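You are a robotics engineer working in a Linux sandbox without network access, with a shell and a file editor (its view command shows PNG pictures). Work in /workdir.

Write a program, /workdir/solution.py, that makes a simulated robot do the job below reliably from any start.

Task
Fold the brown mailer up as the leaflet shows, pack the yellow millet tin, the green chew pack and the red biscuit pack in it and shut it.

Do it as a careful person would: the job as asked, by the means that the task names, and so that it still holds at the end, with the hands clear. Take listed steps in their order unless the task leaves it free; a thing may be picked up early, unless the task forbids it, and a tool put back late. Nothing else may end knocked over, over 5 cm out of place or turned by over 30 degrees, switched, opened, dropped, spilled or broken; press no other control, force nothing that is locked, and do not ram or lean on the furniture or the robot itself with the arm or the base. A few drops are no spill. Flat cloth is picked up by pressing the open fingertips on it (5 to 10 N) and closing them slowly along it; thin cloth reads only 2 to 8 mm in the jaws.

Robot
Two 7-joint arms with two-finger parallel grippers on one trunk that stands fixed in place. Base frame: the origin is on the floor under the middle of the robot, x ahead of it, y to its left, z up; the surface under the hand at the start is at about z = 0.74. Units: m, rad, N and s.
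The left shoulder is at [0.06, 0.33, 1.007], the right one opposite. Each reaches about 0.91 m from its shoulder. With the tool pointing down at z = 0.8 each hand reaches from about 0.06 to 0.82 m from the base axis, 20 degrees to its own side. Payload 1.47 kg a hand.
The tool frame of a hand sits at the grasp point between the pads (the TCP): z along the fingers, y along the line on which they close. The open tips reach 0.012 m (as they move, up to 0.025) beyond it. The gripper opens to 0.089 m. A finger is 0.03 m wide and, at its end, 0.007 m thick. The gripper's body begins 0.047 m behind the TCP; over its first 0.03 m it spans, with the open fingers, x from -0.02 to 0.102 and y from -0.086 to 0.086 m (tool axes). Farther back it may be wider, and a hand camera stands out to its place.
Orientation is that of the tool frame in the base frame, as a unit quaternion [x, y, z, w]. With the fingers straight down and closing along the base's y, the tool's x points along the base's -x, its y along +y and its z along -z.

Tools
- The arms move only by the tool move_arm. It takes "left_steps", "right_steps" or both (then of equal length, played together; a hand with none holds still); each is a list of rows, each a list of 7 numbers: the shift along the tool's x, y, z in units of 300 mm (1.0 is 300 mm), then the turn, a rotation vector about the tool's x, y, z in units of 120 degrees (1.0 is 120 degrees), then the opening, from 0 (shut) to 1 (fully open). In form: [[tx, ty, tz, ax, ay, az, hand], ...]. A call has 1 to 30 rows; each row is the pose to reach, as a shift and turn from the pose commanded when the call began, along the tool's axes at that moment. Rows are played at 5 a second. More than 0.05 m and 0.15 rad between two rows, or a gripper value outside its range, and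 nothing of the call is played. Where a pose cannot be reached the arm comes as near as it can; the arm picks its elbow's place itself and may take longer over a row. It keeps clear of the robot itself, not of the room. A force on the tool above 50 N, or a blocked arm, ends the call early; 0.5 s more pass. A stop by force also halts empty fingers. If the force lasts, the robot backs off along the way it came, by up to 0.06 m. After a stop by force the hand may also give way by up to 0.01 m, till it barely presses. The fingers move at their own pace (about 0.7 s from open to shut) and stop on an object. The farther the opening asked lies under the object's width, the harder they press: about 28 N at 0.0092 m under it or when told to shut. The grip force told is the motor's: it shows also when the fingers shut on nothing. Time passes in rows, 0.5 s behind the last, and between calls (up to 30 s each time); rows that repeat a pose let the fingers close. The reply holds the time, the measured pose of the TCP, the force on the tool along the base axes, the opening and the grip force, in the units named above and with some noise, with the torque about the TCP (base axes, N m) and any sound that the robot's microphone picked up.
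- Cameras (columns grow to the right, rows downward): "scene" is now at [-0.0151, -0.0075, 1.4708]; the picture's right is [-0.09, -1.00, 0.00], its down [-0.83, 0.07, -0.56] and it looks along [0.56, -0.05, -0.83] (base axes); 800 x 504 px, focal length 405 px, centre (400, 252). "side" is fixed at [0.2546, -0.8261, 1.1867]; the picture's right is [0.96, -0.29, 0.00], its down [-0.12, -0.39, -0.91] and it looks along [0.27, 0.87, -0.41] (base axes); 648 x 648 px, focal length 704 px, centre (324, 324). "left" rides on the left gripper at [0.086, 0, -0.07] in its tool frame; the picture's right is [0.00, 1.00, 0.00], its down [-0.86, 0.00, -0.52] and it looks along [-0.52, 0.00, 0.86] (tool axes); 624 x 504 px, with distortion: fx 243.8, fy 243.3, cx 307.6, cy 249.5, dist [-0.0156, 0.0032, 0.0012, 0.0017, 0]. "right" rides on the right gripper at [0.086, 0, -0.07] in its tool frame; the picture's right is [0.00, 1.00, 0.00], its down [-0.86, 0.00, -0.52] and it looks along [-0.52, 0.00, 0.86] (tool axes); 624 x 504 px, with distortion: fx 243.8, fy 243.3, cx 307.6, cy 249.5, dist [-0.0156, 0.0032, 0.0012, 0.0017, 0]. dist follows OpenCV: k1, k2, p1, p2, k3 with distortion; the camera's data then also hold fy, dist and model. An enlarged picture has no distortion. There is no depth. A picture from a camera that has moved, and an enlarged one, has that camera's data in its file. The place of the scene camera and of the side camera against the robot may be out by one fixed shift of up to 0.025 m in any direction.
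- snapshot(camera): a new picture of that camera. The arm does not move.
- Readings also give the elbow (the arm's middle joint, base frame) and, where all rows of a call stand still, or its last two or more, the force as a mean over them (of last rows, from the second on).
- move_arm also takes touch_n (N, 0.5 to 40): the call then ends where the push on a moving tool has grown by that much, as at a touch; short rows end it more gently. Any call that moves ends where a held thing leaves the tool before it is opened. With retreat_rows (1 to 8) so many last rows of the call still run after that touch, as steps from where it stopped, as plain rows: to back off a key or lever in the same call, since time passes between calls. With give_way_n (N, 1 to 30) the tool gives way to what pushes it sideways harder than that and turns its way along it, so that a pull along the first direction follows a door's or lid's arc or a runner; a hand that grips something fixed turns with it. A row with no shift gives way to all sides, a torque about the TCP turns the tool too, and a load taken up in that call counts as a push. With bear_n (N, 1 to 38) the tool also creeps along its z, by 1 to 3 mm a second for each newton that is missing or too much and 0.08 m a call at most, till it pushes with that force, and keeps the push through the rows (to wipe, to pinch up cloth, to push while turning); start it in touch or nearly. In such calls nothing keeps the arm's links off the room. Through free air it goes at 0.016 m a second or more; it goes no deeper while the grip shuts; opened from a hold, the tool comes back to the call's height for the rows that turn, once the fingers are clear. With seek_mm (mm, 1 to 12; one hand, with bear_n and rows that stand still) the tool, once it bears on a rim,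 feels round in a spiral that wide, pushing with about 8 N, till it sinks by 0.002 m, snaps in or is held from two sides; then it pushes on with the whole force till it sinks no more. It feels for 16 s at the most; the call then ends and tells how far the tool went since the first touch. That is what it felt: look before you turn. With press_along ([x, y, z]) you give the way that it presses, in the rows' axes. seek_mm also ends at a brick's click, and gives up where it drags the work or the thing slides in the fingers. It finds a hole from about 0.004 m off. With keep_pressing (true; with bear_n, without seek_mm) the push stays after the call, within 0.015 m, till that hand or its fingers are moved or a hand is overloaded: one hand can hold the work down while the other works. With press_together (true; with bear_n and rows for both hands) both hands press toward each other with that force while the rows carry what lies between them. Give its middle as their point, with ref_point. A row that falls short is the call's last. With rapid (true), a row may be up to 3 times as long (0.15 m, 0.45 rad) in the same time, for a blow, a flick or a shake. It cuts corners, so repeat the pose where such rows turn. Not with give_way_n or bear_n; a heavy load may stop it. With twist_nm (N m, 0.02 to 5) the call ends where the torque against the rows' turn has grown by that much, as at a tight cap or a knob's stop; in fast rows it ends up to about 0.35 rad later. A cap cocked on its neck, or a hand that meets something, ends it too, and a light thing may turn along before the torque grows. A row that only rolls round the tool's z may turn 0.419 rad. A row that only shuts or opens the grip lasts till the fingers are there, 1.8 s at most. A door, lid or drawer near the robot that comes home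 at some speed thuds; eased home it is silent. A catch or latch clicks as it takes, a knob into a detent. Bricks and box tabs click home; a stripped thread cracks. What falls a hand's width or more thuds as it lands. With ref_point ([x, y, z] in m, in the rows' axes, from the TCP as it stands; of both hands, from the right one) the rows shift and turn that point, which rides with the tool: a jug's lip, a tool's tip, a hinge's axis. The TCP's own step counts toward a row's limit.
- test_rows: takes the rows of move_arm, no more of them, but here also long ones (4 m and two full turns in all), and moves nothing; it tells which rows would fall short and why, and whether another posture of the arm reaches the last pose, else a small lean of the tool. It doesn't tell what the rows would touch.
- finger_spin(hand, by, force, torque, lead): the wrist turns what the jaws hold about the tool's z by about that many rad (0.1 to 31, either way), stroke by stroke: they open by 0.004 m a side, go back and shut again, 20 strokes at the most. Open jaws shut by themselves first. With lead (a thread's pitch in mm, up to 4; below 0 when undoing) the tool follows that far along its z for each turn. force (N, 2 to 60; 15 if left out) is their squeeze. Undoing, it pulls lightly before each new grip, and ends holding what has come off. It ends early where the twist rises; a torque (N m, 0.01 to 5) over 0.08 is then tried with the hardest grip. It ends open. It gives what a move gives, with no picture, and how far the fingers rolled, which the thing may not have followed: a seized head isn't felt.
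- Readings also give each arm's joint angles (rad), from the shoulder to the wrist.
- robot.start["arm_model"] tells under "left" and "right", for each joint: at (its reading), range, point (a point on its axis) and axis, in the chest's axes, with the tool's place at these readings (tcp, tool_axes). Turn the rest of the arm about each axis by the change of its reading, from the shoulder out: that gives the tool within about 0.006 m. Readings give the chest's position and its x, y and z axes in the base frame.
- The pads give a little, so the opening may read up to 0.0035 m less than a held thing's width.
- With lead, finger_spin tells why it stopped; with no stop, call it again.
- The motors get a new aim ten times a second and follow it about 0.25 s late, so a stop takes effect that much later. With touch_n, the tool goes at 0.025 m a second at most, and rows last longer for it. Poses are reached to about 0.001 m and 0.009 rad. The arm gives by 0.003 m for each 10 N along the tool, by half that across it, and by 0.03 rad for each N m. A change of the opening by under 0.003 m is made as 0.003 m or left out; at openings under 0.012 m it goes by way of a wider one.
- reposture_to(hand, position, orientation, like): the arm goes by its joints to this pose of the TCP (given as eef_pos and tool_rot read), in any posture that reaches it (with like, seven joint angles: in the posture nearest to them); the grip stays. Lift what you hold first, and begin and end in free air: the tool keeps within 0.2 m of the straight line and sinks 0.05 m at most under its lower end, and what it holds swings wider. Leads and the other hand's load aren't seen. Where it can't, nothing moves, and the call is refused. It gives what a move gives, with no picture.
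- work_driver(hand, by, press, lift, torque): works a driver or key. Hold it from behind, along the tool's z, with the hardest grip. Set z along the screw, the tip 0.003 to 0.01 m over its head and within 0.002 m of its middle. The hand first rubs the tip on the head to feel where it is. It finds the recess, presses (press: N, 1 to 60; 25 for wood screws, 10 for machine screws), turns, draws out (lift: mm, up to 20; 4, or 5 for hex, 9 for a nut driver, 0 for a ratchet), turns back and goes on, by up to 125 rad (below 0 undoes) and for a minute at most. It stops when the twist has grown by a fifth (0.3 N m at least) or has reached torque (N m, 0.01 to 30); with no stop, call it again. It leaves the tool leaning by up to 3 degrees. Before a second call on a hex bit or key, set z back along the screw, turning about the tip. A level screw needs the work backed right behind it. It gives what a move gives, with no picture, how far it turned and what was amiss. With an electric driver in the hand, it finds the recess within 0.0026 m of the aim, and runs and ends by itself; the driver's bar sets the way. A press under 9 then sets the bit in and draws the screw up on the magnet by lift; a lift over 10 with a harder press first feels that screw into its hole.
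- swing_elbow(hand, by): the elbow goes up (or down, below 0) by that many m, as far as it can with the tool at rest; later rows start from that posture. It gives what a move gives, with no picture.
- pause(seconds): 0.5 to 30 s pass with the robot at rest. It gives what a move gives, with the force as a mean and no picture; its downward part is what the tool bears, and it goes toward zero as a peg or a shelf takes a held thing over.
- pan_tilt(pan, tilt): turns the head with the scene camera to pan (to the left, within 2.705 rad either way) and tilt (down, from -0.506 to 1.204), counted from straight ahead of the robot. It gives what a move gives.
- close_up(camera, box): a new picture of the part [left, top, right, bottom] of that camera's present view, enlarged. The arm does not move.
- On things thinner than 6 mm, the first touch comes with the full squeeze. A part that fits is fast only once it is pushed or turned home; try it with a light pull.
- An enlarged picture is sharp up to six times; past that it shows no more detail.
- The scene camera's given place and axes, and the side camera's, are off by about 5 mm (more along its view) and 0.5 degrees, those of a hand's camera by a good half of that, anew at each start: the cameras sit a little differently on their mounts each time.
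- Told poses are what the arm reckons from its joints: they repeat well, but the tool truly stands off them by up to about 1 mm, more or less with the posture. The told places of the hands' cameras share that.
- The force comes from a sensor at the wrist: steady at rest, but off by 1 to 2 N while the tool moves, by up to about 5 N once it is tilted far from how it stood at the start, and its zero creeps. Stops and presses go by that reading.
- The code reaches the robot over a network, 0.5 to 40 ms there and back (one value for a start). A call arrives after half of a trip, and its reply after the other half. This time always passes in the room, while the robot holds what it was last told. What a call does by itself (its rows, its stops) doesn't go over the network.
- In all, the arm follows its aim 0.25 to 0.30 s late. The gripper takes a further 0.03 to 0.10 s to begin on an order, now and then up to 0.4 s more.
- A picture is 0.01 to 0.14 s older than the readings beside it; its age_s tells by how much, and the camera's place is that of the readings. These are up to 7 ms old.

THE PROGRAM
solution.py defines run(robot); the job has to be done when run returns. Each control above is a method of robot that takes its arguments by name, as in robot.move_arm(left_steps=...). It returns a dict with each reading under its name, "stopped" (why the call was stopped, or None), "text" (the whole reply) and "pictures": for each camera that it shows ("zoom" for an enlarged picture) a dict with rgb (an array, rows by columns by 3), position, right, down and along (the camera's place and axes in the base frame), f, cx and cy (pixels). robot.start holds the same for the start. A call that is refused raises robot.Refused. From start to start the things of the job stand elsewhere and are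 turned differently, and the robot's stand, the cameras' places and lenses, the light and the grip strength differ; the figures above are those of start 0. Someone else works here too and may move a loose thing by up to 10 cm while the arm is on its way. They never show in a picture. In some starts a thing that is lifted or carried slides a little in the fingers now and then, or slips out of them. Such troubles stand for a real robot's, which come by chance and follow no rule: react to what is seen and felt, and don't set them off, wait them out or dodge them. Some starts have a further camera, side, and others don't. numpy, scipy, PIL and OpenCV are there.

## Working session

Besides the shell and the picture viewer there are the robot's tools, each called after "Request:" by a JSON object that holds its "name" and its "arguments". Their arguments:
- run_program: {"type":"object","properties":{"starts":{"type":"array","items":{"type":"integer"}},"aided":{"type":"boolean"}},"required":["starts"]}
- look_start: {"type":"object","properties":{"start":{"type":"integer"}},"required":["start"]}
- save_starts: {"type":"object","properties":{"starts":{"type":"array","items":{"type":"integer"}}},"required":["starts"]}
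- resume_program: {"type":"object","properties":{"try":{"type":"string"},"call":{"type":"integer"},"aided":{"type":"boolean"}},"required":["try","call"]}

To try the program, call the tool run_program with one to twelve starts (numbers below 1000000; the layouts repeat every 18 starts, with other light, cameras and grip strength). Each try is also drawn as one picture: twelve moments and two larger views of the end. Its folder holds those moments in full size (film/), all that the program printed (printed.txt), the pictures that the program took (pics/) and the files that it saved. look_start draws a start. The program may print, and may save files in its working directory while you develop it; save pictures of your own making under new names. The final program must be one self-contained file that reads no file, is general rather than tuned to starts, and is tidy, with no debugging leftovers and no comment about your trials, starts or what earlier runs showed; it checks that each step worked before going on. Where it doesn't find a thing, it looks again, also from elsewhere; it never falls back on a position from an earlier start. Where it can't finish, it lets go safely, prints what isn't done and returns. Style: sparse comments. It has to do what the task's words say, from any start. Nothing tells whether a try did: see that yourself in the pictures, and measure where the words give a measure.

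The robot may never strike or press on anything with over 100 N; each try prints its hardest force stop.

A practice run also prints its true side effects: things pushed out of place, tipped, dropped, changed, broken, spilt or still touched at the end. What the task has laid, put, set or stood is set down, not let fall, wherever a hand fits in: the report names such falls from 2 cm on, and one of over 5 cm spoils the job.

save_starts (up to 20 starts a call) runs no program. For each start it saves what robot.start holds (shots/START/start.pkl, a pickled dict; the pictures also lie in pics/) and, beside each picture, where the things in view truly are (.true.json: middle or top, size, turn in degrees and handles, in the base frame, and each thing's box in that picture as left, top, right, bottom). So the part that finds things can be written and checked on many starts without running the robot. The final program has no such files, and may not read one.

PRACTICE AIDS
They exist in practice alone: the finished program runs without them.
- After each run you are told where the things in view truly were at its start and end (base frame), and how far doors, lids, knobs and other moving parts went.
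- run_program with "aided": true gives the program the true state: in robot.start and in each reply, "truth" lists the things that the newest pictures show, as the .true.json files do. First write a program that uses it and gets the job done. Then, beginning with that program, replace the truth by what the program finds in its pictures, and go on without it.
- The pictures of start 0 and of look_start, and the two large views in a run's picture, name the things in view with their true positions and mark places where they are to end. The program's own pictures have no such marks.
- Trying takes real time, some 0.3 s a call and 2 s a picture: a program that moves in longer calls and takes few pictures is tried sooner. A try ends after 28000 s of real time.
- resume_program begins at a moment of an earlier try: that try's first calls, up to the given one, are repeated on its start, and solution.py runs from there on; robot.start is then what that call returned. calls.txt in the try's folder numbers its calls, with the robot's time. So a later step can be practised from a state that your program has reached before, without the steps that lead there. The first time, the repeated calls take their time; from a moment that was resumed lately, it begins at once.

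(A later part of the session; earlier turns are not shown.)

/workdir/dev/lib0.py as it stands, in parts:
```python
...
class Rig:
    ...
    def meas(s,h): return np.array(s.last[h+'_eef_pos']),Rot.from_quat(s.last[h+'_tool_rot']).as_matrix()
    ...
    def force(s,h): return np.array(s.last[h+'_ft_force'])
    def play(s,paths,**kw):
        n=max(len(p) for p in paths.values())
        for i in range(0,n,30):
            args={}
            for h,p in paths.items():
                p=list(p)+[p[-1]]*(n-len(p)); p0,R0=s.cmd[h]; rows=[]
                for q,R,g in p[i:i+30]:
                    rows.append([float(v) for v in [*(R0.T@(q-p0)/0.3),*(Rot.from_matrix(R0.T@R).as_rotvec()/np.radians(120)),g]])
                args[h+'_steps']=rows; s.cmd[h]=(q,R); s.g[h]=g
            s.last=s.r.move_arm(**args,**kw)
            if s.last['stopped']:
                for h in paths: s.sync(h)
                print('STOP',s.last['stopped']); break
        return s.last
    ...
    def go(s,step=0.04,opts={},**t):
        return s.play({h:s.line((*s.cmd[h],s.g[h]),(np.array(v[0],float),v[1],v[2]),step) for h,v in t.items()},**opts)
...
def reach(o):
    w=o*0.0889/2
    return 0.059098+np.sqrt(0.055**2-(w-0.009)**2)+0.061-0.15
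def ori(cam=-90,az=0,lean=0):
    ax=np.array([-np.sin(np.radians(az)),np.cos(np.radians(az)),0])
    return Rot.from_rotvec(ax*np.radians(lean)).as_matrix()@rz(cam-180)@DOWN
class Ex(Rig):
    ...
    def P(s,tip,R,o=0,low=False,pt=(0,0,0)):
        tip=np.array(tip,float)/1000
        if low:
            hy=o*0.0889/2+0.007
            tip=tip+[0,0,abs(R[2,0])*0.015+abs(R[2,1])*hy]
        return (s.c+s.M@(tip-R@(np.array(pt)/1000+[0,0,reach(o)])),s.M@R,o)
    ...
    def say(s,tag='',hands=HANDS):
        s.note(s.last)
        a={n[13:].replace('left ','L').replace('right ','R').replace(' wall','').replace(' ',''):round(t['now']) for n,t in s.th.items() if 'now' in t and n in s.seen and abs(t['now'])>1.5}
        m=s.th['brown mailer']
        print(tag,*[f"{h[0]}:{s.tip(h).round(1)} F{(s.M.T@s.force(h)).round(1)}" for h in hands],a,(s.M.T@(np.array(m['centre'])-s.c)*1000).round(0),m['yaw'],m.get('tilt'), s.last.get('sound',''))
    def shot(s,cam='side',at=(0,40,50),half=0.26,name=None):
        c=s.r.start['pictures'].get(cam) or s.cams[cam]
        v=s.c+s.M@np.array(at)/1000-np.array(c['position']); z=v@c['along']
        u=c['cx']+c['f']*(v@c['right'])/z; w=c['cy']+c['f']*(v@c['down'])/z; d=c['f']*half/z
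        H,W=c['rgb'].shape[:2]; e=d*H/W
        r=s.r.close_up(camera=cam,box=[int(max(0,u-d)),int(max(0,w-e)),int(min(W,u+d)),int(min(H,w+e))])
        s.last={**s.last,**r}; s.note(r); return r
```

Request:
{"name": "run_program", "arguments": {"starts": [4], "aided": true}}

```text
start 4: the program ran to its end; ended at 16 s after 14 calls; force stops 0; side effects: treat mailer is still touched; picture: runs/004_start4/film.png
truly, at the start (base frame, m): brown mailer middle [0.493, 0.005, 0.741], turned -80.0 degrees; yellow millet tin middle [0.658, 0.289, 0.748], turned -5.0 degrees; brown mailer inside top [0.497, 0.005, 0.743], turned -80.0 degrees; green chew pack middle [0.63, -0.179, 0.748], turned 116.0 degrees; red biscuit pack middle [0.618, -0.366, 0.748], turned -173.0 degrees; brown mailer left outer wall middle [0.471, 0.134, 0.741], turned to -0.0 degrees (shut 90.0, open 0.0); brown mailer left wall top middle [0.464, 0.17, 0.741], turned to 0.0 degrees (shut 90.0, open 0.0); brown mailer left front ear middle [0.386, 0.108, 0.741], turned to -0.0 degrees (shut 90.0, open 0.0); brown mailer left inner wall middle [0.458, 0.205, 0.741], turned to 0.0 degrees (shut 90.0, open 0.0); brown mailer left back ear middle [0.559, 0.138, 0.741], turned to 0.0 degrees (shut 90.0, open 0.0); brown mailer front wall middle [0.405, -0.01, 0.741], turned to 0.0 degrees (shut 90.0, open 0.0); brown mailer back wall middle [0.582, 0.02, 0.741], turned to -0.0 degrees (shut 90.0, open 0.0); brown mailer left lid wing middle [0.649, 0.145, 0.741], turned to 0.0 degrees (shut 90.0, open 0.0); brown mailer lid middle [0.668, 0.035, 0.741], turned to -0.0 degrees (shut 90.0, open 0.0); brown mailer right front ear middle [0.427, -0.129, 0.741], turned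 to -0.0 degrees (shut 90.0, open 0.0); brown mailer right inner wall middle [0.528, -0.196, 0.741], turned to 0.0 degrees (shut 90.0, open 0.0)
truly, at the end (base frame, m): brown mailer middle [0.494, 0.004, 0.741], turned -80.0 degrees; yellow millet tin middle [0.658, 0.289, 0.748], turned -5.0 degrees; brown mailer inside top [0.498, 0.005, 0.743], turned -80.0 degrees; green chew pack middle [0.63, -0.179, 0.748], turned 116.0 degrees; red biscuit pack middle [0.618, -0.366, 0.748], turned -173.0 degrees; brown mailer left outer wall middle [0.471, 0.134, 0.742], turned to 0.0 degrees (shut 90.0, open 0.0); brown mailer left wall top middle [0.465, 0.17, 0.742], turned to -0.0 degrees (shut 90.0, open 0.0); brown mailer front wall middle [0.406, -0.011, 0.742], turned to 0.1 degrees (shut 90.0, open 0.0); brown mailer right front ear middle [0.428, -0.129, 0.742], turned to 0.0 degrees (shut 90.0, open 0.0); brown mailer left front ear middle [0.386, 0.107, 0.742], turned to 0.0 degrees (shut 90.0, open 0.0); brown mailer left back ear middle [0.56, 0.138, 0.742], turned to 0.0 degrees (shut 90.0, open 0.0); brown mailer back wall middle [0.582, 0.02, 0.741], turned to 0.0 degrees (shut 90.0, open 0.0); brown mailer left inner wall middle [0.458, 0.205, 0.742], turned to -0.0 degrees (shut 90.0, open 0.0); brown mailer right outer wall middle [0.517, -0.125, 0.742], turned to 0.0 degrees (shut 90.0, open 0.0); brown mailer right wall top middle [0.523, -0.161, 0.742], turned to -0.0 degrees (shut 90.0, open 0.0); brown mailer left lid wing middle [0.649, 0.145, 0.741], turned to 0.0 degrees (shut 90.0, open 0.0)
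truly, parts that move: brown mailer left outer wall turns from 90 (shut) to 0 (open) degrees: -0 at the start, -0 to -0 on the way, 0 at the end; brown mailer left wall top turns from 90 (shut) to 0 (open) degrees: 0 at the start, 0 to 0 on the way, -0 at the end; brown mailer left front ear turns from 90 (shut) to 0 (open) degrees: -0 at the start, -0 to -0 on the way, 0 at the end; brown mailer left inner wall turns from 90 (shut) to 0 (open) degrees: 0 at the start, 0 to 0 on the way, -0 at the end; brown mailer left back ear turns from 90 (shut) to 0 (open) degrees: 0 at the start, 0 to 0 on the way, 0 at the end; brown mailer front wall turns from 90 (shut) to 0 (open) degrees: 0 at the start, 0 to 0.1 on the way, 0.1 at the end; brown mailer back wall turns from 90 (shut) to 0 (open) degrees: -0 at the start, -0 to -0 on the way, 0 at the end; brown mailer left lid wing turns from 90 (shut) to 0 (open) degrees: 0 at the start, 0 to 0 on the way, 0 at the end
pre l:[-69.7   0.4  18.3] F[-0.4  0.2  0.3] r:[  60.5 -144.5   15.5] F[ 0.   0.2 -0.1] {} [0. 0. 1.] -80.0 0 
STOP stopped in row 1 (right hand): the force on the tool changed by as much as was asked; the commanded pose now lies on the row's line, as far along as the tool got
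table l:[-69.7   0.2  18.7] F[-0.6  0.2  0.3] r:[  59.2 -144.3    0.1] F[ 0.1 -0.2  0.3] {} [0. 0. 1.] -80.0 0 
hover l:[-69.6   0.3  18.7] F[-0.5 -0.   0.2] r:[  61.5 -146.     0.4] F[0.3 0.  0.1] {} [0. 0. 1.] -80.0 0 
hold l:[-69.    0.2   4.5] F[-1.5 -1.6  8.2] r:[  61.5 -146.2    0.4] F[ 0.2 -0.   0. ] {} [ 1. -0.  1.] -80.0 0 
shot l:[-69.    0.2   4.5] F[-1.5 -1.6  8.2] r:[  61.5 -146.2    0.4] F[ 0.2 -0.   0. ] {} [ 1. -0.  1.] -80.0 0 
STOP stopped in row 1 (right hand): the force on the tool changed by as much as was asked; the commanded pose now lies on the row's line, as far along as the tool got
edge l:[-69.    0.3   5.2] F[-0.9 -0.   2.8] r:[  60.9 -140.7    0.6] F[-0.  -0.2 -0.1] {} [1. 1. 1.] -80.0 0 
lift5 l:[-69.    0.3   5.2] F[-0.1  0.3  2.7] r:[  60.  -139.7    5.2] F[ 0.1 -0.  -0.2] {} [1. 1. 1.] -80.0 0 
lift10 l:[-69.    0.3   5.1] F[-0.2  0.5  2.8] r:[  59.9 -139.8   10.8] F[ 0.1 -0.  -0.3] {} [1. 1. 1.] -80.0 0 
lift20 l:[-69.    0.3   5.1] F[0.2 0.4 2.7] r:[  59.6 -136.6   20.6] F[-0.1 -0.2 -0.1] {} [1. 1. 1.] -80.0 0 
lift30 l:[-69.    0.3   5.1] F[-0.1  0.3  2.8] r:[  60.2 -131.7   30.2] F[-0.1  0.  -0.4] {} [1. 1. 1.] -80.0 0 
lift45 l:[-69.    0.3   5.1] F[-0.   0.5  2.8] r:[  59.8 -120.5   43.1] F[ 0.1 -0.  -0.2] {} [1. 1. 1.] -80.0 0 
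shot l:[-69.    0.3   5.1] F[-0.   0.5  2.8] r:[  59.8 -120.5   43.1] F[ 0.1 -0.  -0.2] {} [1. 1. 1.] -80.0 0
```

```bash
cd /workdir; cat > dev/e2.py <<'EOF'
def run(robot):
    g=Ex(robot)
    RL=ori(-90,180,30); RR=ori(-90,0,0)
    g.go(left=g.P((-70,0,100),RL,0),right=g.P((60,-145,100),RR,0))
    g.go(left=g.P((-70,0,15),RL,0,low=True),right=g.P((60,-145,15),RR,0))
    g.go(left=g.P((-70,0,-4),RL,0,low=True),step=0.005); g.say('hold')
    for z in (2,1,0,-1,0.8):
        g.go(right=g.P((60,-145,z),RR,0),step=0.005); g.say(f'z{z}',['right'])
    for y in np.arange(-141,-130,1.):
        g.go(right=g.P((60,y,0.8),RR,0),step=0.005); g.say(f'y{y}',['right'])
        if (g.M.T@g.force('right'))[1]<-4: break
    y0=y
    g.say('edge')
    for a in (5,10,20,30,45):
        g.go(right=g.P((60,y0+66*(1-np.cos(np.radians(a))),0.8+60*np.sin(np.radians(a))),RR,0),step=0.005); g.say(f'lift{a}')
    g.shot(); g.say('shot')
EOF
cat dev/lib0.py dev/e2.py > solution.py
```

```text
(no output)
```

Request:
{"name": "run_program", "arguments": {"starts": [4], "aided": true}}

```text
start 4: the program ran to its end; ended at 24 s after 25 calls; force stops 0; side effects: treat mailer is still touched; picture: runs/005_start4/film.png
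truly, at the start (base frame, m): brown mailer middle [0.493, 0.005, 0.741], turned -80.0 degrees; yellow millet tin middle [0.658, 0.289, 0.748], turned -5.0 degrees; brown mailer inside top [0.497, 0.005, 0.743], turned -80.0 degrees; green chew pack middle [0.63, -0.179, 0.748], turned 116.0 degrees; red biscuit pack middle [0.618, -0.366, 0.748], turned -173.0 degrees; brown mailer left outer wall middle [0.471, 0.134, 0.741], turned to -0.0 degrees (shut 90.0, open 0.0); brown mailer left wall top middle [0.464, 0.17, 0.741], turned to 0.0 degrees (shut 90.0, open 0.0); brown mailer left front ear middle [0.386, 0.108, 0.741], turned to -0.0 degrees (shut 90.0, open 0.0); brown mailer left inner wall middle [0.458, 0.205, 0.741], turned to 0.0 degrees (shut 90.0, open 0.0); brown mailer left back ear middle [0.559, 0.138, 0.741], turned to 0.0 degrees (shut 90.0, open 0.0); brown mailer front wall middle [0.405, -0.01, 0.741], turned to 0.0 degrees (shut 90.0, open 0.0); brown mailer back wall middle [0.582, 0.02, 0.741], turned to -0.0 degrees (shut 90.0, open 0.0); brown mailer left lid wing middle [0.649, 0.145, 0.741], turned to 0.0 degrees (shut 90.0, open 0.0); brown mailer lid middle [0.668, 0.035, 0.741], turned to -0.0 degrees (shut 90.0, open 0.0); brown mailer right front ear middle [0.427, -0.129, 0.741], turned to -0.0 degrees (shut 90.0, open 0.0); brown mailer right inner wall middle [0.528, -0.196, 0.741], turned to 0.0 degrees (shut 90.0, open 0.0)
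truly, at the end (base frame, m): brown mailer middle [0.498, 0.004, 0.741], turned -79.0 degrees; yellow millet tin middle [0.658, 0.289, 0.748], turned -5.0 degrees; brown mailer inside top [0.502, 0.005, 0.743], turned -79.0 degrees; green chew pack middle [0.63, -0.179, 0.748], turned 116.0 degrees; red biscuit pack middle [0.618, -0.366, 0.748], turned -173.0 degrees; brown mailer left outer wall middle [0.472, 0.133, 0.741], turned to 0.0 degrees (shut 90.0, open 0.0); brown mailer left wall top middle [0.465, 0.169, 0.742], turned to -0.0 degrees (shut 90.0, open 0.0); brown mailer front wall middle [0.41, -0.013, 0.742], turned to 1.0 degrees (shut 90.0, open 0.0); brown mailer right front ear middle [0.435, -0.131, 0.742], turned to 0.0 degrees (shut 90.0, open 0.0); brown mailer left front ear middle [0.388, 0.105, 0.742], turned to 0.0 degrees (shut 90.0, open 0.0); brown mailer left back ear middle [0.56, 0.139, 0.742], turned to 0.0 degrees (shut 90.0, open 0.0); brown mailer back wall middle [0.586, 0.022, 0.741], turned to 0.0 degrees (shut 90.0, open 0.0); brown mailer left inner wall middle [0.458, 0.204, 0.742], turned to -0.0 degrees (shut 90.0, open 0.0); brown mailer right outer wall middle [0.523, -0.125, 0.741], turned to -0.0 degrees (shut 90.0, open 0.0); brown mailer right wall top middle [0.531, -0.16, 0.742], turned to 0.0 degrees (shut 90.0, open 0.0); brown mailer left lid wing middle [0.65, 0.148, 0.742], turned to 0.0 degrees (shut 90.0, open 0.0)
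truly, parts that move: brown mailer left outer wall turns from 90 (shut) to 0 (open) degrees: -0 at the start, -0 to -0 on the way, 0 at the end; brown mailer left wall top turns from 90 (shut) to 0 (open) degrees: 0 at the start, 0 to 0 on the way, -0 at the end; brown mailer left front ear turns from 90 (shut) to 0 (open) degrees: -0 at the start, -0 to -0 on the way, 0 at the end; brown mailer left inner wall turns from 90 (shut) to 0 (open) degrees: 0 at the start, 0 to 0 on the way, -0 at the end; brown mailer left back ear turns from 90 (shut) to 0 (open) degrees: 0 at the start, 0 to 0 on the way, 0 at the end; brown mailer front wall turns from 90 (shut) to 0 (open) degrees: 0 at the start, 0 to 3.4 on the way, 1 at the end; brown mailer back wall turns from 90 (shut) to 0 (open) degrees: -0 at the start, -0 to -0 on the way, 0 at the end; brown mailer left lid wing turns from 90 (shut) to 0 (open) degrees: 0 at the start, 0 to 0 on the way, 0 at the end
hold l:[-68.8   0.8   4.2] F[-3.3 -2.3 12.2] r:[  59.9 -144.8   15.6] F[-0.  -0.2 -0.1] {} [1. 1. 1.] -80.0 0 
z2 r:[  59.8 -144.6    1.7] F[-0.2  0.   0.1] {} [1. 1. 1.] -80.0 0 
z1 r:[  59.9 -144.7    0.9] F[0.1 0.2 0.1] {} [1. 1. 1.] -80.0 0 
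z0 r:[  59.6 -144.9    0.2] F[ 0.2 -0.1  0.8] {} [1. 1. 1.] -80.0 0 
z-1 r:[  59.6 -144.9    0.1] F[ 0.6 -0.7  3. ] {} [1. 1. 1.] -80.0 0 
z0.8 r:[  59.6 -145.     1.1] F[ 0.2 -0.  -0.1] {} [1. 1. 1.] -80.0 0 
y-141.0 r:[  60.4 -141.1    1.4] F[ 0.2 -0.  -0.2] {} [1. 1. 1.] -80.0 0 
y-140.0 r:[  60.5 -140.2    1.3] F[ 0.2 -0.   0. ] {} [1. 1. 1.] -80.0 0 
y-139.0 r:[  60.7 -139.4    1.2] F[-0.1  0.1  0.1] {} [1. 1. 1.] -80.0 0 
y-138.0 r:[  60.4 -138.4    1.2] F[ 0.1  0.1 -0.1] {} [1. 1. 1.] -80.0 0 
y-137.0 r:[  59.8 -137.3    1.2] F[ 0.2 -0.2 -0.1] {} [1. 1. 1.] -80.0 0 
y-136.0 r:[  59.8 -136.6    0.9] F[-0.1 -0.5 -0.3] {} [1. 1. 1.] -80.0 0 
y-135.0 r:[  60.2 -135.8    1. ] F[ 0.6 -2.6  0.7] {} [1. 2. 1.] -80.0 0 
y-134.0 r:[  60.  -135.2    0.9] F[ 0.9 -2.8  0.3] {} [1. 2. 1.] -80.0 0 
y-133.0 r:[  60.4 -134.5    0.5] F[ 0.6 -3.3  0.5] {} [2. 3. 1.] -80.0 0 
y-132.0 r:[  60.2 -134.1    0.3] F[ 1.4 -3.6  0.9] {} [2. 3. 1.] -79.0 0 
y-131.0 r:[  60.6 -132.7    0.2] F[ 1.2 -3.6  0.8] {} [2. 4. 1.] -79.0 0 
edge l:[-68.3   2.    4.2] F[-1.8  0.2 10.9] r:[  60.6 -132.7    0.2] F[ 1.2 -3.6  0.8] {} [2. 4. 1.] -79.0 0 
lift5 l:[-68.2   2.2   4.2] F[-1.4  0.5 10.7] r:[  60.4 -131.8    5.1] F[-0.1 -2.1 -0.7] {'front': 3} [2. 4. 1.] -79.0 0 
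lift10 l:[-68.1   2.3   4.2] F[-1.1  0.6 10.6] r:[  59.7 -129.5   11. ] F[ 0.1 -0.   0.1] {} [2. 5. 1.] -79.0 0 
lift20 l:[-68.1   2.3   4.2] F[-1.1  0.6 10.7] r:[  60.3 -127.    21.5] F[ 0.1  0.1 -0.2] {} [2. 5. 1.] -79.0 0 
lift30 l:[-68.1   2.3   4.2] F[-1.4  0.6 10.6] r:[  60.2 -122.2   31. ] F[ 0.1 -0.  -0.3] {} [2. 5. 1.] -79.0 0 
lift45 l:[-68.1   2.3   4.2] F[-1.3  0.5 10.7] r:[  60.3 -111.5   43. ] F[-0.1  0.  -0.1] {} [2. 5. 1.] -79.0 0 
shot l:[-68.1   2.3   4.2] F[-1.3  0.5 10.7] r:[  60.3 -111.5   43. ] F[-0.1  0.  -0.1] {} [2. 5. 1.] -79.0 0
```

```bash
cd /workdir; cat > dev/e2.py <<'EOF'
def run(robot):
    g=Ex(robot)
    RL=ori(-90,150,30); RR=ori(0,0,0)
    RR=ori(-90,0,0)
    X=45
    g.go(left=g.P((X,40,100),RL,0),right=g.P((X,-145,100),RR,0))
    g.go(left=g.P((X,40,15),RL,0,low=True),right=g.P((X,-145,15),RR,0))
    g.go(left=g.P((X,40,-8),RL,0,low=True),step=0.005); g.say('hold')
    g.go(right=g.P((X,-140,0.8),RR,0),step=0.005)
    for y in np.arange(-136,-125,1.):
        g.go(right=g.P((X,y,0.8),RR,0),step=0.005)
        if (g.M.T@g.force('right'))[1]<-6: break
    y0=y
    g.say('edge')
    for a in (3,6,10,15,20,30,40,50,60):
        g.go(right=g.P((X,y0+66*(1-np.cos(np.radians(a))),0.8+64*np.sin(np.radians(a))),RR,0),step=0.003); g.say(f'lift{a}',['right'])
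    g.shot(); g.say('shot')
EOF
cat dev/lib0.py dev/e2.py > solution.py
```

```text
(no output)
```

Request:
{"name": "run_program", "arguments": {"starts": [4], "aided": true}}

```text
start 4: the program ran to its end; ended at 26 s after 24 calls; force stops 0; side effects: treat mailer is still touched; picture: runs/006_start4/film.png
truly, at the start (base frame, m): brown mailer middle [0.493, 0.005, 0.741], turned -80.0 degrees; yellow millet tin middle [0.658, 0.289, 0.748], turned -5.0 degrees; brown mailer inside top [0.497, 0.005, 0.743], turned -80.0 degrees; green chew pack middle [0.63, -0.179, 0.748], turned 116.0 degrees; red biscuit pack middle [0.618, -0.366, 0.748], turned -173.0 degrees; brown mailer left outer wall middle [0.471, 0.134, 0.741], turned to -0.0 degrees (shut 90.0, open 0.0); brown mailer left wall top middle [0.464, 0.17, 0.741], turned to 0.0 degrees (shut 90.0, open 0.0); brown mailer left front ear middle [0.386, 0.108, 0.741], turned to -0.0 degrees (shut 90.0, open 0.0); brown mailer left inner wall middle [0.458, 0.205, 0.741], turned to 0.0 degrees (shut 90.0, open 0.0); brown mailer left back ear middle [0.559, 0.138, 0.741], turned to 0.0 degrees (shut 90.0, open 0.0); brown mailer front wall middle [0.405, -0.01, 0.741], turned to 0.0 degrees (shut 90.0, open 0.0); brown mailer back wall middle [0.582, 0.02, 0.741], turned to -0.0 degrees (shut 90.0, open 0.0); brown mailer left lid wing middle [0.649, 0.145, 0.741], turned to 0.0 degrees (shut 90.0, open 0.0); brown mailer lid middle [0.668, 0.035, 0.741], turned to -0.0 degrees (shut 90.0, open 0.0); brown mailer right front ear middle [0.427, -0.129, 0.741], turned to -0.0 degrees (shut 90.0, open 0.0); brown mailer right inner wall middle [0.528, -0.196, 0.741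], turned to 0.0 degrees (shut 90.0, open 0.0)
truly, at the end (base frame, m): brown mailer middle [0.514, 0.009, 0.741], turned -80.0 degrees; yellow millet tin middle [0.658, 0.289, 0.748], turned -5.0 degrees; brown mailer inside top [0.518, 0.01, 0.743], turned -80.0 degrees; green chew pack middle [0.632, -0.179, 0.748], turned 114.0 degrees; red biscuit pack middle [0.618, -0.366, 0.748], turned -173.0 degrees; brown mailer back wall middle [0.602, 0.025, 0.741], turned to 0.0 degrees (shut 90.0, open 0.0); brown mailer front wall middle [0.426, -0.006, 0.746], turned to 8.4 degrees (shut 90.0, open 0.0); brown mailer right outer wall middle [0.537, -0.12, 0.742], turned to 0.5 degrees (shut 90.0, open 0.0); brown mailer right back ear middle [0.622, -0.093, 0.742], turned to 0.1 degrees (shut 90.0, open 0.0); brown mailer right front ear middle [0.449, -0.124, 0.746], turned to -0.1 degrees (shut 90.0, open 0.0); brown mailer right wall top middle [0.543, -0.156, 0.742], turned to -0.0 degrees (shut 90.0, open 0.0); brown mailer lid middle [0.689, 0.04, 0.742], turned to 0.2 degrees (shut 90.0, open 0.0); brown mailer right lid wing middle [0.708, -0.069, 0.742], turned to 0.1 degrees (shut 90.0, open 0.0); brown mailer left back ear middle [0.58, 0.143, 0.742], turned to 0.0 degrees (shut 90.0, open 0.0); brown mailer left outer wall middle [0.491, 0.139, 0.742], turned to 0.2 degrees (shut 90.0, open 0.0); brown mailer right inner wall middle [0.55, -0.191, 0.742], turned to -0.0 degrees (shut 90.0, open 0.0)
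truly, parts that move: brown mailer left outer wall turns from 90 (shut) to 0 (open) degrees: -0 at the start, -0 to 0.4 on the way, 0.2 at the end; brown mailer left wall top turns from 90 (shut) to 0 (open) degrees: 0 at the start, 0 to 0 on the way, 0 at the end; brown mailer left front ear turns from 90 (shut) to 0 (open) degrees: -0 at the start, -0 to -0 on the way, 0 at the end; brown mailer left inner wall turns from 90 (shut) to 0 (open) degrees: 0 at the start, 0 to 0 on the way, 0 at the end; brown mailer left back ear turns from 90 (shut) to 0 (open) degrees: 0 at the start, 0 to 0 on the way, 0 at the end; brown mailer front wall turns from 90 (shut) to 0 (open) degrees: 0 at the start, -0.1 to 12.9 on the way, 8.4 at the end; brown mailer back wall turns from 90 (shut) to 0 (open) degrees: -0 at the start, -0 to 10.5 on the way, 0 at the end; brown mailer left lid wing turns from 90 (shut) to 0 (open) degrees: 0 at the start, 0 to 0 on the way, 0 at the end
hold l:[46.5 41.9  5.6] F[-2.6 -1.6  9.1] r:[  45.  -144.8   15. ] F[0.2 0.2 0.2] {} [0. 0. 1.] -80.0 0 
edge l:[46.  45.1  5.8] F[-0.3  2.8  7.5] r:[  44.9 -129.9    0.4] F[ 0.2 -6.3  0.9] {} [0. 7. 2.] -80.0 0 
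lift3 r:[  45.1 -129.6    3. ] F[ 0.2 -5.9 -0.5] {} [0. 7. 2.] -80.0 1 
lift6 r:[  45.4 -129.7    6. ] F[ 0.2 -5.5 -0.7] {} [0. 7. 3.] -80.0 2 
lift10 r:[  45.5 -129.5   10.6] F[ 0.2 -5.6 -0.7] {'back': 3} [0. 8. 4.] -80.0 3 
lift15 r:[  45.5 -128.2   16.1] F[ 0.3 -6.8 -0.5] {'front': 2, 'back': 4} [0. 8. 6.] -80.0 4 
lift20 r:[  45.9 -127.1   21.5] F[ 0.4 -7.5 -0.4] {'front': 3, 'back': 6} [1. 9. 7.] -80.0 6 
lift30 r:[  45.9 -123.7   31.2] F[ 0.  -8.9  0. ] {'front': 5, 'back': 8} [-0. 11. 10.] -80.0 8 
lift40 r:[  45.5 -117.2   39.5] F[  0.3 -10.2   0.5] {'front': 8, 'back': 10} [-0. 15. 11.] -80.0 10 
lift50 r:[  45.9 -109.6   47.3] F[  0.2 -11.5   0.6] {'front': 13, 'back': 10} [-0. 20. 12.] -79.0 10 
lift60 r:[ 45.2 -94.   55.8] F[-0.1 -0.4 -0.4] {'front': 8} [-0. 21.  1.] -80.0 0 
shot l:[45.2 46.1  5.7] F[-2.6  3.1  8.4] r:[ 45.2 -94.   55.8] F[-0.1 -0.4 -0.4] {'front': 8} [-0. 21.  1.] -80.0 0
```

```bash
cd /workdir; python3 - <<'EOF'
s=open('dev/lib0.py').read()
s=s.replace("""            if s.last['stopped']:
""","""            known=('time','left_','right_','left joints','right joints','chest','head')
            extra=[l for l in s.last['text'].split('\\n') if not l.startswith(known)]
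            if extra: print('  >>',' | '.join(extra)[:400])
            if s.last['stopped']:
""").replace("print('STOP',s.last['stopped']); break","break")
open('dev/lib0.py','w').write(s)
EOF
cat > dev/e2.py <<'EOF'
def run(robot):
    g=Ex(robot)
    RL=ori(-90,170,35); RR=ori(-90,0,20)
    RL=ori(-90,180,30); RR=ori(-90,0,0)
    X=45; H=(-20,-15)
    g.go(left=g.P((*H,100),RL,0),right=g.P((X,-145,100),RR,0))
    g.go(left=g.P((*H,15),RL,0,low=True),right=g.P((X,-145,15),RR,0)); g.say('pre')
    g.go(left=g.P((*H,-8),RL,0,low=True),step=0.005); g.say('hold')
    g.go(right=g.P((X,-140,0.8),RR,0),step=0.005)
    for y in np.arange(-136,-125,1.):
        g.go(right=g.P((X,y,0.8),RR,0),step=0.005)
        if (g.M.T@g.force('right'))[1]<-6: break
    y0=y
    g.say('edge')
    for a in (3,6,10,15,20,30,40,50,60):
        g.go(right=g.P((X,y0+66*(1-np.cos(np.radians(a))),0.8+64*np.sin(np.radians(a))),RR,0),step=0.003); g.say(f'lift{a}',['right'])
    g.shot(); g.say('shot')
EOF
cat dev/lib0.py dev/e2.py > solution.py
```

```text
(no output)
```

Request:
{"name": "run_program", "arguments": {"starts": [4], "aided": true}}

```text
start 4: the program ran to its end; ended at 22 s after 20 calls; force stops 0; side effects: treat mailer is still touched; picture: runs/007_start4/film.png
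truly, at the start (base frame, m): brown mailer middle [0.493, 0.005, 0.741], turned -80.0 degrees; yellow millet tin middle [0.658, 0.289, 0.748], turned -5.0 degrees; brown mailer inside top [0.497, 0.005, 0.743], turned -80.0 degrees; green chew pack middle [0.63, -0.179, 0.748], turned 116.0 degrees; red biscuit pack middle [0.618, -0.366, 0.748], turned -173.0 degrees; brown mailer left outer wall middle [0.471, 0.134, 0.741], turned to -0.0 degrees (shut 90.0, open 0.0); brown mailer left wall top middle [0.464, 0.17, 0.741], turned to 0.0 degrees (shut 90.0, open 0.0); brown mailer left front ear middle [0.386, 0.108, 0.741], turned to -0.0 degrees (shut 90.0, open 0.0); brown mailer left inner wall middle [0.458, 0.205, 0.741], turned to 0.0 degrees (shut 90.0, open 0.0); brown mailer left back ear middle [0.559, 0.138, 0.741], turned to 0.0 degrees (shut 90.0, open 0.0); brown mailer front wall middle [0.405, -0.01, 0.741], turned to 0.0 degrees (shut 90.0, open 0.0); brown mailer back wall middle [0.582, 0.02, 0.741], turned to -0.0 degrees (shut 90.0, open 0.0); brown mailer left lid wing middle [0.649, 0.145, 0.741], turned to 0.0 degrees (shut 90.0, open 0.0); brown mailer lid middle [0.668, 0.035, 0.741], turned to -0.0 degrees (shut 90.0, open 0.0); brown mailer right front ear middle [0.427, -0.129, 0.741], turned to -0.0 degrees (shut 90.0, open 0.0); brown mailer right inner wall middle [0.528, -0.196, 0.741], turned to 0.0 degrees (shut 90.0, open 0.0)
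truly, at the end (base frame, m): brown mailer middle [0.497, 0.005, 0.741], turned -79.0 degrees; yellow millet tin middle [0.658, 0.289, 0.748], turned -5.0 degrees; brown mailer inside top [0.5, 0.005, 0.743], turned -79.0 degrees; green chew pack middle [0.63, -0.179, 0.748], turned 116.0 degrees; red biscuit pack middle [0.618, -0.366, 0.748], turned -173.0 degrees; brown mailer front wall middle [0.409, -0.012, 0.742], turned to 0.3 degrees (shut 90.0, open 0.0); brown mailer left outer wall middle [0.472, 0.134, 0.742], turned to 0.1 degrees (shut 90.0, open 0.0); brown mailer right front ear middle [0.432, -0.13, 0.742], turned to 0.0 degrees (shut 90.0, open 0.0); brown mailer back wall middle [0.585, 0.021, 0.741], turned to -0.0 degrees (shut 90.0, open 0.0); brown mailer left front ear middle [0.388, 0.106, 0.742], turned to 0.0 degrees (shut 90.0, open 0.0); brown mailer left back ear middle [0.561, 0.139, 0.742], turned to 0.0 degrees (shut 90.0, open 0.0); brown mailer left wall top middle [0.466, 0.17, 0.742], turned to -0.0 degrees (shut 90.0, open 0.0); brown mailer right outer wall middle [0.521, -0.125, 0.742], turned to 0.0 degrees (shut 90.0, open 0.0); brown mailer left inner wall middle [0.459, 0.205, 0.742], turned to -0.0 degrees (shut 90.0, open 0.0); brown mailer right wall top middle [0.527, -0.16, 0.742], turned to -0.0 degrees (shut 90.0, open 0.0); brown mailer right back ear middle [0.605, -0.097, 0.742], turned to 0.0 degrees (shut 90.0, open 0.0)
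truly, parts that move: brown mailer left outer wall turns from 90 (shut) to 0 (open) degrees: -0 at the start, -0 to 0.1 on the way, 0.1 at the end; brown mailer left wall top turns from 90 (shut) to 0 (open) degrees: 0 at the start, 0 to 0 on the way, -0 at the end; brown mailer left front ear turns from 90 (shut) to 0 (open) degrees: -0 at the start, -0 to -0 on the way, 0 at the end; brown mailer left inner wall turns from 90 (shut) to 0 (open) degrees: 0 at the start, 0 to 0 on the way, -0 at the end; brown mailer left back ear turns from 90 (shut) to 0 (open) degrees: 0 at the start, 0 to 0 on the way, 0 at the end; brown mailer front wall turns from 90 (shut) to 0 (open) degrees: 0 at the start, 0 to 4.7 on the way, 0.3 at the end; brown mailer back wall turns from 90 (shut) to 0 (open) degrees: -0 at the start, -0 to -0 on the way, -0 at the end; brown mailer left lid wing turns from 90 (shut) to 0 (open) degrees: 0 at the start, 0 to 0 on the way, 0 at the end
pre l:[-19.9 -15.1  18.4] F[-0.4 -0.   0.5] r:[  45.2 -144.9   14.9] F[-0.  -0.1  0.1] {} [0. 0. 1.] -80.0 0 
hold l:[-19.1 -14.1   4.1] F[-6.1 -3.7 18.9] r:[  45.1 -145.2   15.1] F[0.1 0.1 0.1] {} [0. 0. 1.] -80.0 0 
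edge l:[-18.7 -12.7   4.2] F[-4.4 -1.  17.5] r:[  46.3 -134.2    0.2] F[ 2.9 -8.   3.7] {} [1. 3. 1.] -80.0 0 
lift3 r:[  46.6 -133.6    2.7] F[ 2.  -5.4 -0.8] {'front': 2} [1. 3. 1.] -80.0 0 
lift6 r:[  46.5 -133.1    5.8] F[ 2.4 -5.1 -1.1] {'front': 5} [1. 3. 1.] -79.0 0 
lift10 r:[  45.1 -129.6   11.6] F[-0.1 -0.1 -0.1] {} [1. 3. 1.] -79.0 0 
lift15 r:[  44.8 -128.7   17.5] F[ 0.   0.  -0.3] {} [1. 3. 1.] -79.0 0 
lift20 r:[  45.5 -126.9   21.8] F[-0.  -0.1 -0.2] {} [1. 3. 1.] -79.0 0 
lift30 r:[  45.5 -122.2   32.6] F[-0.  -0.2 -0.2] {} [1. 4. 1.] -79.0 0 
lift40 r:[  45.7 -115.5   42.2] F[-0.1  0.   0. ] {} [1. 4. 1.] -79.0 0 
lift50 r:[  45.4 -107.2   50.3] F[-0.  -0.1  0. ] {} [1. 4. 1.] -79.0 0 
lift60 r:[ 45.2 -98.5  56. ] F[-0.1  0.1 -0.2] {} [1. 4. 1.] -79.0 0 
shot l:[-18.2 -12.    4. ] F[-3.8 -0.3 17. ] r:[ 45.2 -98.5  56. ] F[-0.1  0.1 -0.2] {} [1. 4. 1.] -79.0 0
```

```bash
cd /workdir; cat > dev/e3.py <<'EOF'
def run(robot):
    g=Ex(robot)
    X,Y=240,-110
    def probe(R,o,pt,tag):
        g.go(right=g.P((X,Y,25),R,o,pt=pt))
        g.go(right=g.P((X,Y,10),R,o,pt=pt))
        g.go(right=g.P((X,Y,-6),R,o,pt=pt),opts=dict(touch_n=2),step=0.002)
        p,Rm=g.cmd['right']
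        g.play({'right':[(p-[0,0,0.001],Rm,o)]*2})
        p,Rm=g.meas('right'); w=g.last['right_width']
        q=p+Rm@(np.array(pt)/1000+[0,0,reach(w/0.0889)])
        print(tag,round((q[2]-0.74)*1000,2),g.force('right'),w)
        g.go(right=g.P((X,Y,25),R,o,pt=pt))
    g.go(right=g.P((X,Y,100),ori(180),1))
    for lean in (0,5,10,20,30,45):
        probe(ori(180,-90,lean),1,(0,-44.45,0) if (ori(180,-90,30)[2,1]>0) else (0,44.45,0),f'open lean{lean}')
    for lean in (0,10,20,30,45):
        probe(ori(180,-90,lean),0,(0,0,0),f'shut lean{lean}')
    for lean in (10,20,30,45):
        probe(ori(180,0,lean),0,(0,0,0),f'shut xlean{lean}')
EOF
sed -i "s/if extra: print/if extra and 'changed by as much' not in extra[0]: print/" dev/lib0.py
cat dev/lib0.py dev/e3.py > solution.py
```

```text
(no output)
```

Request:
{"name": "run_program", "arguments": {"starts": [16], "aided": true}}

```text
start 16: the program ran to its end; ended at 83 s after 76 calls; force stops 0; side effects: none; picture: runs/008_start16/film.png
truly, at the start (base frame, m): brown mailer middle [0.572, 0.004, 0.741], turned -102.0 degrees; yellow millet tin middle [0.634, 0.356, 0.748], turned -116.0 degrees; brown mailer inside top [0.576, 0.003, 0.743], turned -102.0 degrees; green chew pack middle [0.595, -0.295, 0.748], turned -119.0 degrees; red biscuit pack middle [0.776, -0.224, 0.748], turned 151.0 degrees; brown mailer left front ear middle [0.511, 0.14, 0.741], turned to -0.0 degrees (shut 90.0, open 0.0); brown mailer front wall middle [0.485, 0.022, 0.741], turned to 0.0 degrees (shut 90.0, open 0.0); brown mailer left outer wall middle [0.6, 0.132, 0.741], turned to -0.0 degrees (shut 90.0, open 0.0); brown mailer left wall top middle [0.607, 0.168, 0.741], turned to 0.0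 degrees (shut 90.0, open 0.0); brown mailer left inner wall middle [0.615, 0.203, 0.741], turned to 0.0 degrees (shut 90.0, open 0.0); brown mailer right inner wall middle [0.53, -0.195, 0.741], turned to 0.0 degrees (shut 90.0, open 0.0); brown mailer right front ear middle [0.461, -0.095, 0.741], turned to -0.0 degrees (shut 90.0, open 0.0); brown mailer right wall top middle [0.537, -0.16, 0.741], turned to 0.0 degrees (shut 90.0, open 0.0); brown mailer right outer wall middle [0.545, -0.125, 0.741], turned to -0.0 degrees (shut 90.0, open 0.0); brown mailer left back ear middle [0.684, 0.103, 0.741], turned to 0.0 degrees (shut 90.0, open 0.0); brown mailer back wall middle [0.66, -0.015, 0.741], turned to -0.0 degrees (shut 90.0, open 0.0)
truly, at the end (base frame, m): brown mailer middle [0.573, 0.004, 0.741], turned -102.0 degrees; yellow millet tin middle [0.634, 0.356, 0.748], turned -116.0 degrees; brown mailer inside top [0.576, 0.003, 0.743], turned -102.0 degrees; green chew pack middle [0.595, -0.295, 0.748], turned -119.0 degrees; red biscuit pack middle [0.776, -0.224, 0.748], turned 151.0 degrees; brown mailer right inner wall middle [0.53, -0.195, 0.742], turned to -0.0 degrees (shut 90.0, open 0.0); brown mailer right front ear middle [0.461, -0.095, 0.741], turned to 0.0 degrees (shut 90.0, open 0.0); brown mailer right wall top middle [0.538, -0.16, 0.742], turned to -0.0 degrees (shut 90.0, open 0.0); brown mailer right outer wall middle [0.545, -0.125, 0.742], turned to 0.0 degrees (shut 90.0, open 0.0); brown mailer right back ear middle [0.634, -0.132, 0.742], turned to 0.0 degrees (shut 90.0, open 0.0); brown mailer front wall middle [0.485, 0.022, 0.741], turned to 0.0 degrees (shut 90.0, open 0.0); brown mailer left front ear middle [0.511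, 0.14, 0.742], turned to 0.0 degrees (shut 90.0, open 0.0); brown mailer right lid wing middle [0.723, -0.142, 0.741], turned to 0.0 degrees (shut 90.0, open 0.0); brown mailer back wall middle [0.66, -0.015, 0.741], turned to -0.0 degrees (shut 90.0, open 0.0); brown mailer left outer wall middle [0.6, 0.133, 0.742], turned to 0.0 degrees (shut 90.0, open 0.0); brown mailer left wall top middle [0.607, 0.168, 0.742], turned to -0.0 degrees (shut 90.0, open 0.0)
truly, parts that move: brown mailer left front ear turns from 90 (shut) to 0 (open) degrees: -0 at the start, -0 to -0 on the way, 0 at the end; brown mailer front wall turns from 90 (shut) to 0 (open) degrees: 0 at the start, 0 to 0 on the way, 0 at the end; brown mailer left outer wall turns from 90 (shut) to 0 (open) degrees: -0 at the start, -0 to -0 on the way, 0 at the end; brown mailer left wall top turns from 90 (shut) to 0 (open) degrees: 0 at the start, 0 to 0 on the way, -0 at the end; brown mailer left inner wall turns from 90 (shut) to 0 (open) degrees: 0 at the start, 0 to 0 on the way, 0 at the end; brown mailer right inner wall turns from 90 (shut) to 0 (open) degrees: 0 at the start, 0 to 0 on the way, -0 at the end; brown mailer right front ear turns from 90 (shut) to 0 (open) degrees: -0 at the start, -0 to -0 on the way, 0 at the end; brown mailer right wall top turns from 90 (shut) to 0 (open) degrees: 0 at the start, 0 to 0 on the way, -0 at the end
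open lean0 2.69 [-0.4 -0.2  2.8] 0.0888
open lean5 0.64 [-1.8 -0.5  3.7] 0.0888
open lean10 1.07 [-0.7 -0.3  3.8] 0.0888
open lean20 2.06 [-0.3  1.   3.8] 0.0888
open lean30 2.77 [-1.2 -0.2  4.4] 0.0891
open lean45 4.16 [-1.3 -0.5  5.3] 0.0891
shut lean0 0.04 [-1.6 -0.7  4. ] 0.0
shut lean10 0.61 [-2.  -1.5  6.3] 0.0
shut lean20 1.42 [-1.4 -0.8  5.1] 0.0
shut lean30 2.39 [-2.5 -2.7  9.2] 0.0
shut lean45 3.65 [-1.9 -1.5  7.7] 0.0
shut xlean10 2.49 [-0.8 -1.1  3. ] 0.0
shut xlean20 5.16 [-0.9 -1.8  2.3] 0.0
shut xlean30 7.53 [-0.3 -1.6  1. ] 0.0
shut xlean45 10.6 [ 0.  -2.7 -0.2] 0.0
```

```bash
cd /workdir; cat > dev/e4.py <<'EOF'
def run(robot):
    g=Ex(robot)
    RL=ori(-90,180,35)
    X=35; H=(-5,20); o=0.3; w=o*44.45
    R=ori(0,-90,9); pt=(0,w*np.sign(-R[2,1]),0)
    def arc(a,r,off=0): 
        a=np.radians(a); return (X,-56.3-r*np.cos(a)-off*np.sin(a),1.45+r*np.sin(a)-off*np.cos(a))
    def rt(a):
        F=g.M.T@g.force('right'); a=np.radians(a); return f'rad{-F[1]*np.cos(a)+F[2]*np.sin(a):.1f} tan{-F[1]*np.sin(a)-F[2]*np.cos(a):.1f}'
    g.go(left=g.P((*H,100),RL,0),right=g.P((X,-135,100),R,o,pt=pt))
    g.go(left=g.P((*H,15),RL,0,low=True),right=g.P((X,-130,15),R,o,pt=pt)); g.say('pre')
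    g.go(left=g.P((*H,-8),RL,0,low=True),step=0.005); g.say('hold')
    g.go(right=g.P((X,-126,1.3),R,o,pt=pt),step=0.005)
    for r in np.arange(65,55,-1.):
        g.go(right=g.P(arc(0,r,0.2),R,o,pt=pt),step=0.005)
        if (g.M.T@g.force('right'))[1]<-7: break
    g.say(f'edge {r}')
    for a in (3,6,10,15,20,30,40,50):
        g.go(right=g.P(arc(a,r,0.2+a/15),R,o,pt=pt),step=0.003); g.say(f'lift{a} {rt(a)}',[])
    g.shot(); g.say('shot')
    for a in (60,70,80,90,70,50,30,110,120,100,80,60):
        if a==110: g.go(left=g.P((*H,40),RL,0)); g.go(left=g.P((-60,45,40),RL,0)); g.go(left=g.P((-60,45,-8),RL,0,low=True),step=0.01)
        R=ori(0,-90,(90-a)*0.5-10)
        g.go(right=g.P(arc(a,r-5,1.5),R,o,pt=pt),step=0.01); g.say(f'push{a} {rt(a)}',[])
    g.shot(); g.say('shot')
EOF
cat dev/lib0.py dev/e4.py > solution.py
```

```text
(no output)
```

Request:
{"name": "run_program", "arguments": {"starts": [16], "aided": true}}

```text
start 16: the program ran to its end; ended at 40 s after 39 calls; force stops 0; side effects: treat mailer is still touched; picture: runs/009_start16/film.png
truly, at the start (base frame, m): brown mailer middle [0.572, 0.004, 0.741], turned -102.0 degrees; yellow millet tin middle [0.634, 0.356, 0.748], turned -116.0 degrees; brown mailer inside top [0.576, 0.003, 0.743], turned -102.0 degrees; green chew pack middle [0.595, -0.295, 0.748], turned -119.0 degrees; red biscuit pack middle [0.776, -0.224, 0.748], turned 151.0 degrees; brown mailer left front ear middle [0.511, 0.14, 0.741], turned to -0.0 degrees (shut 90.0, open 0.0); brown mailer front wall middle [0.485, 0.022, 0.741], turned to 0.0 degrees (shut 90.0, open 0.0); brown mailer left outer wall middle [0.6, 0.132, 0.741], turned to -0.0 degrees (shut 90.0, open 0.0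); brown mailer left wall top middle [0.607, 0.168, 0.741], turned to 0.0 degrees (shut 90.0, open 0.0); brown mailer left inner wall middle [0.615, 0.203, 0.741], turned to 0.0 degrees (shut 90.0, open 0.0); brown mailer right inner wall middle [0.53, -0.195, 0.741], turned to 0.0 degrees (shut 90.0, open 0.0); brown mailer right front ear middle [0.461, -0.095, 0.741], turned to -0.0 degrees (shut 90.0, open 0.0); brown mailer right wall top middle [0.537, -0.16, 0.741], turned to 0.0 degrees (shut 90.0, open 0.0); brown mailer right outer wall middle [0.545, -0.125, 0.741], turned to -0.0 degrees (shut 90.0, open 0.0); brown mailer left back ear middle [0.684, 0.103, 0.741], turned to 0.0 degrees (shut 90.0, open 0.0); brown mailer back wall middle [0.66, -0.015, 0.741], turned to -0.0 degrees (shut 90.0, open 0.0)
truly, at the end (base frame, m): brown mailer middle [0.579, 0.002, 0.741], turned -102.0 degrees; yellow millet tin middle [0.634, 0.356, 0.748], turned -116.0 degrees; brown mailer inside top [0.583, 0.002, 0.743], turned -102.0 degrees; green chew pack middle [0.595, -0.295, 0.748], turned -119.0 degrees; red biscuit pack middle [0.776, -0.224, 0.748], turned 151.0 degrees; brown mailer front wall middle [0.491, 0.02, 0.742], turned to 0.2 degrees (shut 90.0, open 0.0); brown mailer left back ear middle [0.689, 0.102, 0.741], turned to 0.0 degrees (shut 90.0, open 0.0); brown mailer left outer wall middle [0.605, 0.131, 0.742], turned to 0.0 degrees (shut 90.0, open 0.0); brown mailer back wall middle [0.667, -0.016, 0.741], turned to 0.0 degrees (shut 90.0, open 0.0); brown mailer right front ear middle [0.469, -0.098, 0.742], turned to 0.0 degrees (shut 90.0, open 0.0); brown mailer left wall top middle [0.612, 0.167, 0.742], turned to -0.0 degrees (shut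 90.0, open 0.0); brown mailer left inner wall middle [0.62, 0.202, 0.742], turned to -0.0 degrees (shut 90.0, open 0.0); brown mailer left front ear middle [0.517, 0.138, 0.742], turned to 0.0 degrees (shut 90.0, open 0.0); brown mailer left lid wing middle [0.775, 0.076, 0.742], turned to 0.0 degrees (shut 90.0, open 0.0); brown mailer lid middle [0.753, -0.033, 0.742], turned to -0.0 degrees (shut 90.0, open 0.0); brown mailer right outer wall middle [0.553, -0.127, 0.742], turned to 0.0 degrees (shut 90.0, open 0.0)
truly, parts that move: brown mailer left front ear turns from 90 (shut) to 0 (open) degrees: -0 at the start, -0 to -0 on the way, 0 at the end; brown mailer front wall turns from 90 (shut) to 0 (open) degrees: 0 at the start, 0 to 6.4 on the way, 0.2 at the end; brown mailer left outer wall turns from 90 (shut) to 0 (open) degrees: -0 at the start, -0 to 0.1 on the way, 0 at the end; brown mailer left wall top turns from 90 (shut) to 0 (open) degrees: 0 at the start, 0 to 0 on the way, -0 at the end; brown mailer left inner wall turns from 90 (shut) to 0 (open) degrees: 0 at the start, 0 to 0 on the way, -0 at the end; brown mailer right inner wall turns from 90 (shut) to 0 (open) degrees: 0 at the start, 0 to 0 on the way, 0 at the end; brown mailer right front ear turns from 90 (shut) to 0 (open) degrees: -0 at the start, -0 to -0 on the way, 0 at the end; brown mailer right wall top turns from 90 (shut) to 0 (open) degrees: 0 at the start, 0 to 0 on the way, 0 at the end
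pre l:[-4.8 19.9 18.4] F[-0.3 -0.1  0. ] r:[  34.8 -117.    17.1] F[ 0.1 -0.2  0.8] {} [0. 0. 1.] -102.0 0 
hold l:[-4.5 21.1  4.1] F[-1.2 -3.9 12.4] r:[  34.9 -117.3   17.2] F[-0.1 -0.   0.8] {} [1. 1. 1.] -102.0 0 
edge 56.0 l:[-5.1 23.3  4.3] F[-1.1 -0.1 11. ] r:[  34.9 -101.8    3.1] F[ 2.5 -4.8  1.8] {} [-0.  6.  1.] -102.0 0 
lift3 rad3.7 tan-0.7 {'front': 2} [-0.  7.  1.] -101.0 0 
lift6 rad3.6 tan0.6 {'front': 4} [-0.  7.  1.] -101.0 0 
lift10 rad2.8 tan1.5 {'front': 6} [-0.  7.  1.] -101.0 0 
lift15 rad0.2 tan-0.7 {} [-0.  7.  1.] -101.0 0 
lift20 rad0.3 tan-0.8 {} [-0.  7.  1.] -101.0 0 
lift30 rad0.5 tan-0.3 {} [-0.  7.  1.] -101.0 0 
lift40 rad0.5 tan-0.5 {} [-0.  7.  1.] -101.0 0 
lift50 rad0.7 tan-0.4 {} [-0.  7.  1.] -101.0 0 
shot l:[-5.1 23.6  4.3] F[-0.9 -0.4 11.6] r:[ 35.3 -82.   44.4] F[ 0.2 -0.2  0.8] {} [-0.  7.  1.] -101.0 0 
push60 rad0.4 tan-0.3 {} [-0.  7.  1.] -101.0 0 
  >> right hand out of reach, approached as far as the arm can: row 1 (row 1: joint 7 at its end (1 is at the shoulder); short by 0.006 m and 0.052 rad)
push70 rad0.2 tan0.0 {} [-0.  7.  1.] -101.0 0 
  >> right hand out of reach, approached as far as the arm can: row 1 (row 1: joint 7 at its end (1 is at the shoulder); short by 0.005 m and 0.052 rad)
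push80 rad0.5 tan-0.1 {} [-0.  7.  1.] -101.0 0 
  >> right hand out of reach, approached as far as the arm can: row 1 (row 1: joint 7 at its end (1 is at the shoulder); short by 0.005 m and 0.052 rad)
push90 rad0.3 tan0.2 {} [-0.  7.  1.] -101.0 0 
push70 rad1.3 tan-0.2 {} [-0.  7.  1.] -101.0 0 
push50 rad1.6 tan-1.3 {} [-0.  7.  1.] -101.0 0 
push30 rad1.8 tan-1.8 {} [-0.  7.  1.] -101.0 0 
  >> right hand out of reach, approached as far as the arm can: row 7 (row 7: joint 7 at its end (1 is at the shoulder); short by 0.01 m and 0.087 rad)
push110 rad0.3 tan0.4 {} [1. 7. 1.] -102.0 0 
  >> right hand out of reach, approached as far as the arm can: row 1 (row 1: joint 7 at its end (1 is at the shoulder); short by 0.006 m and 0.052 rad)
push120 rad0.1 tan0.4 {} [1. 7. 1.] -102.0 0 
push100 rad1.2 tan0.3 {} [1. 7. 1.] -102.0 0 
push80 rad1.8 tan-0.1 {} [1. 7. 1.] -102.0 0 
push60 rad1.8 tan-0.5 {} [1. 7. 1.] -102.0 0 
shot l:[-59.6  46.7   4.1] F[-1.  -3.9 12.9] r:[  35.2 -111.3   15.8] F[ 1.3 -0.4  1.8] {} [1. 7. 1.] -102.0 0
```

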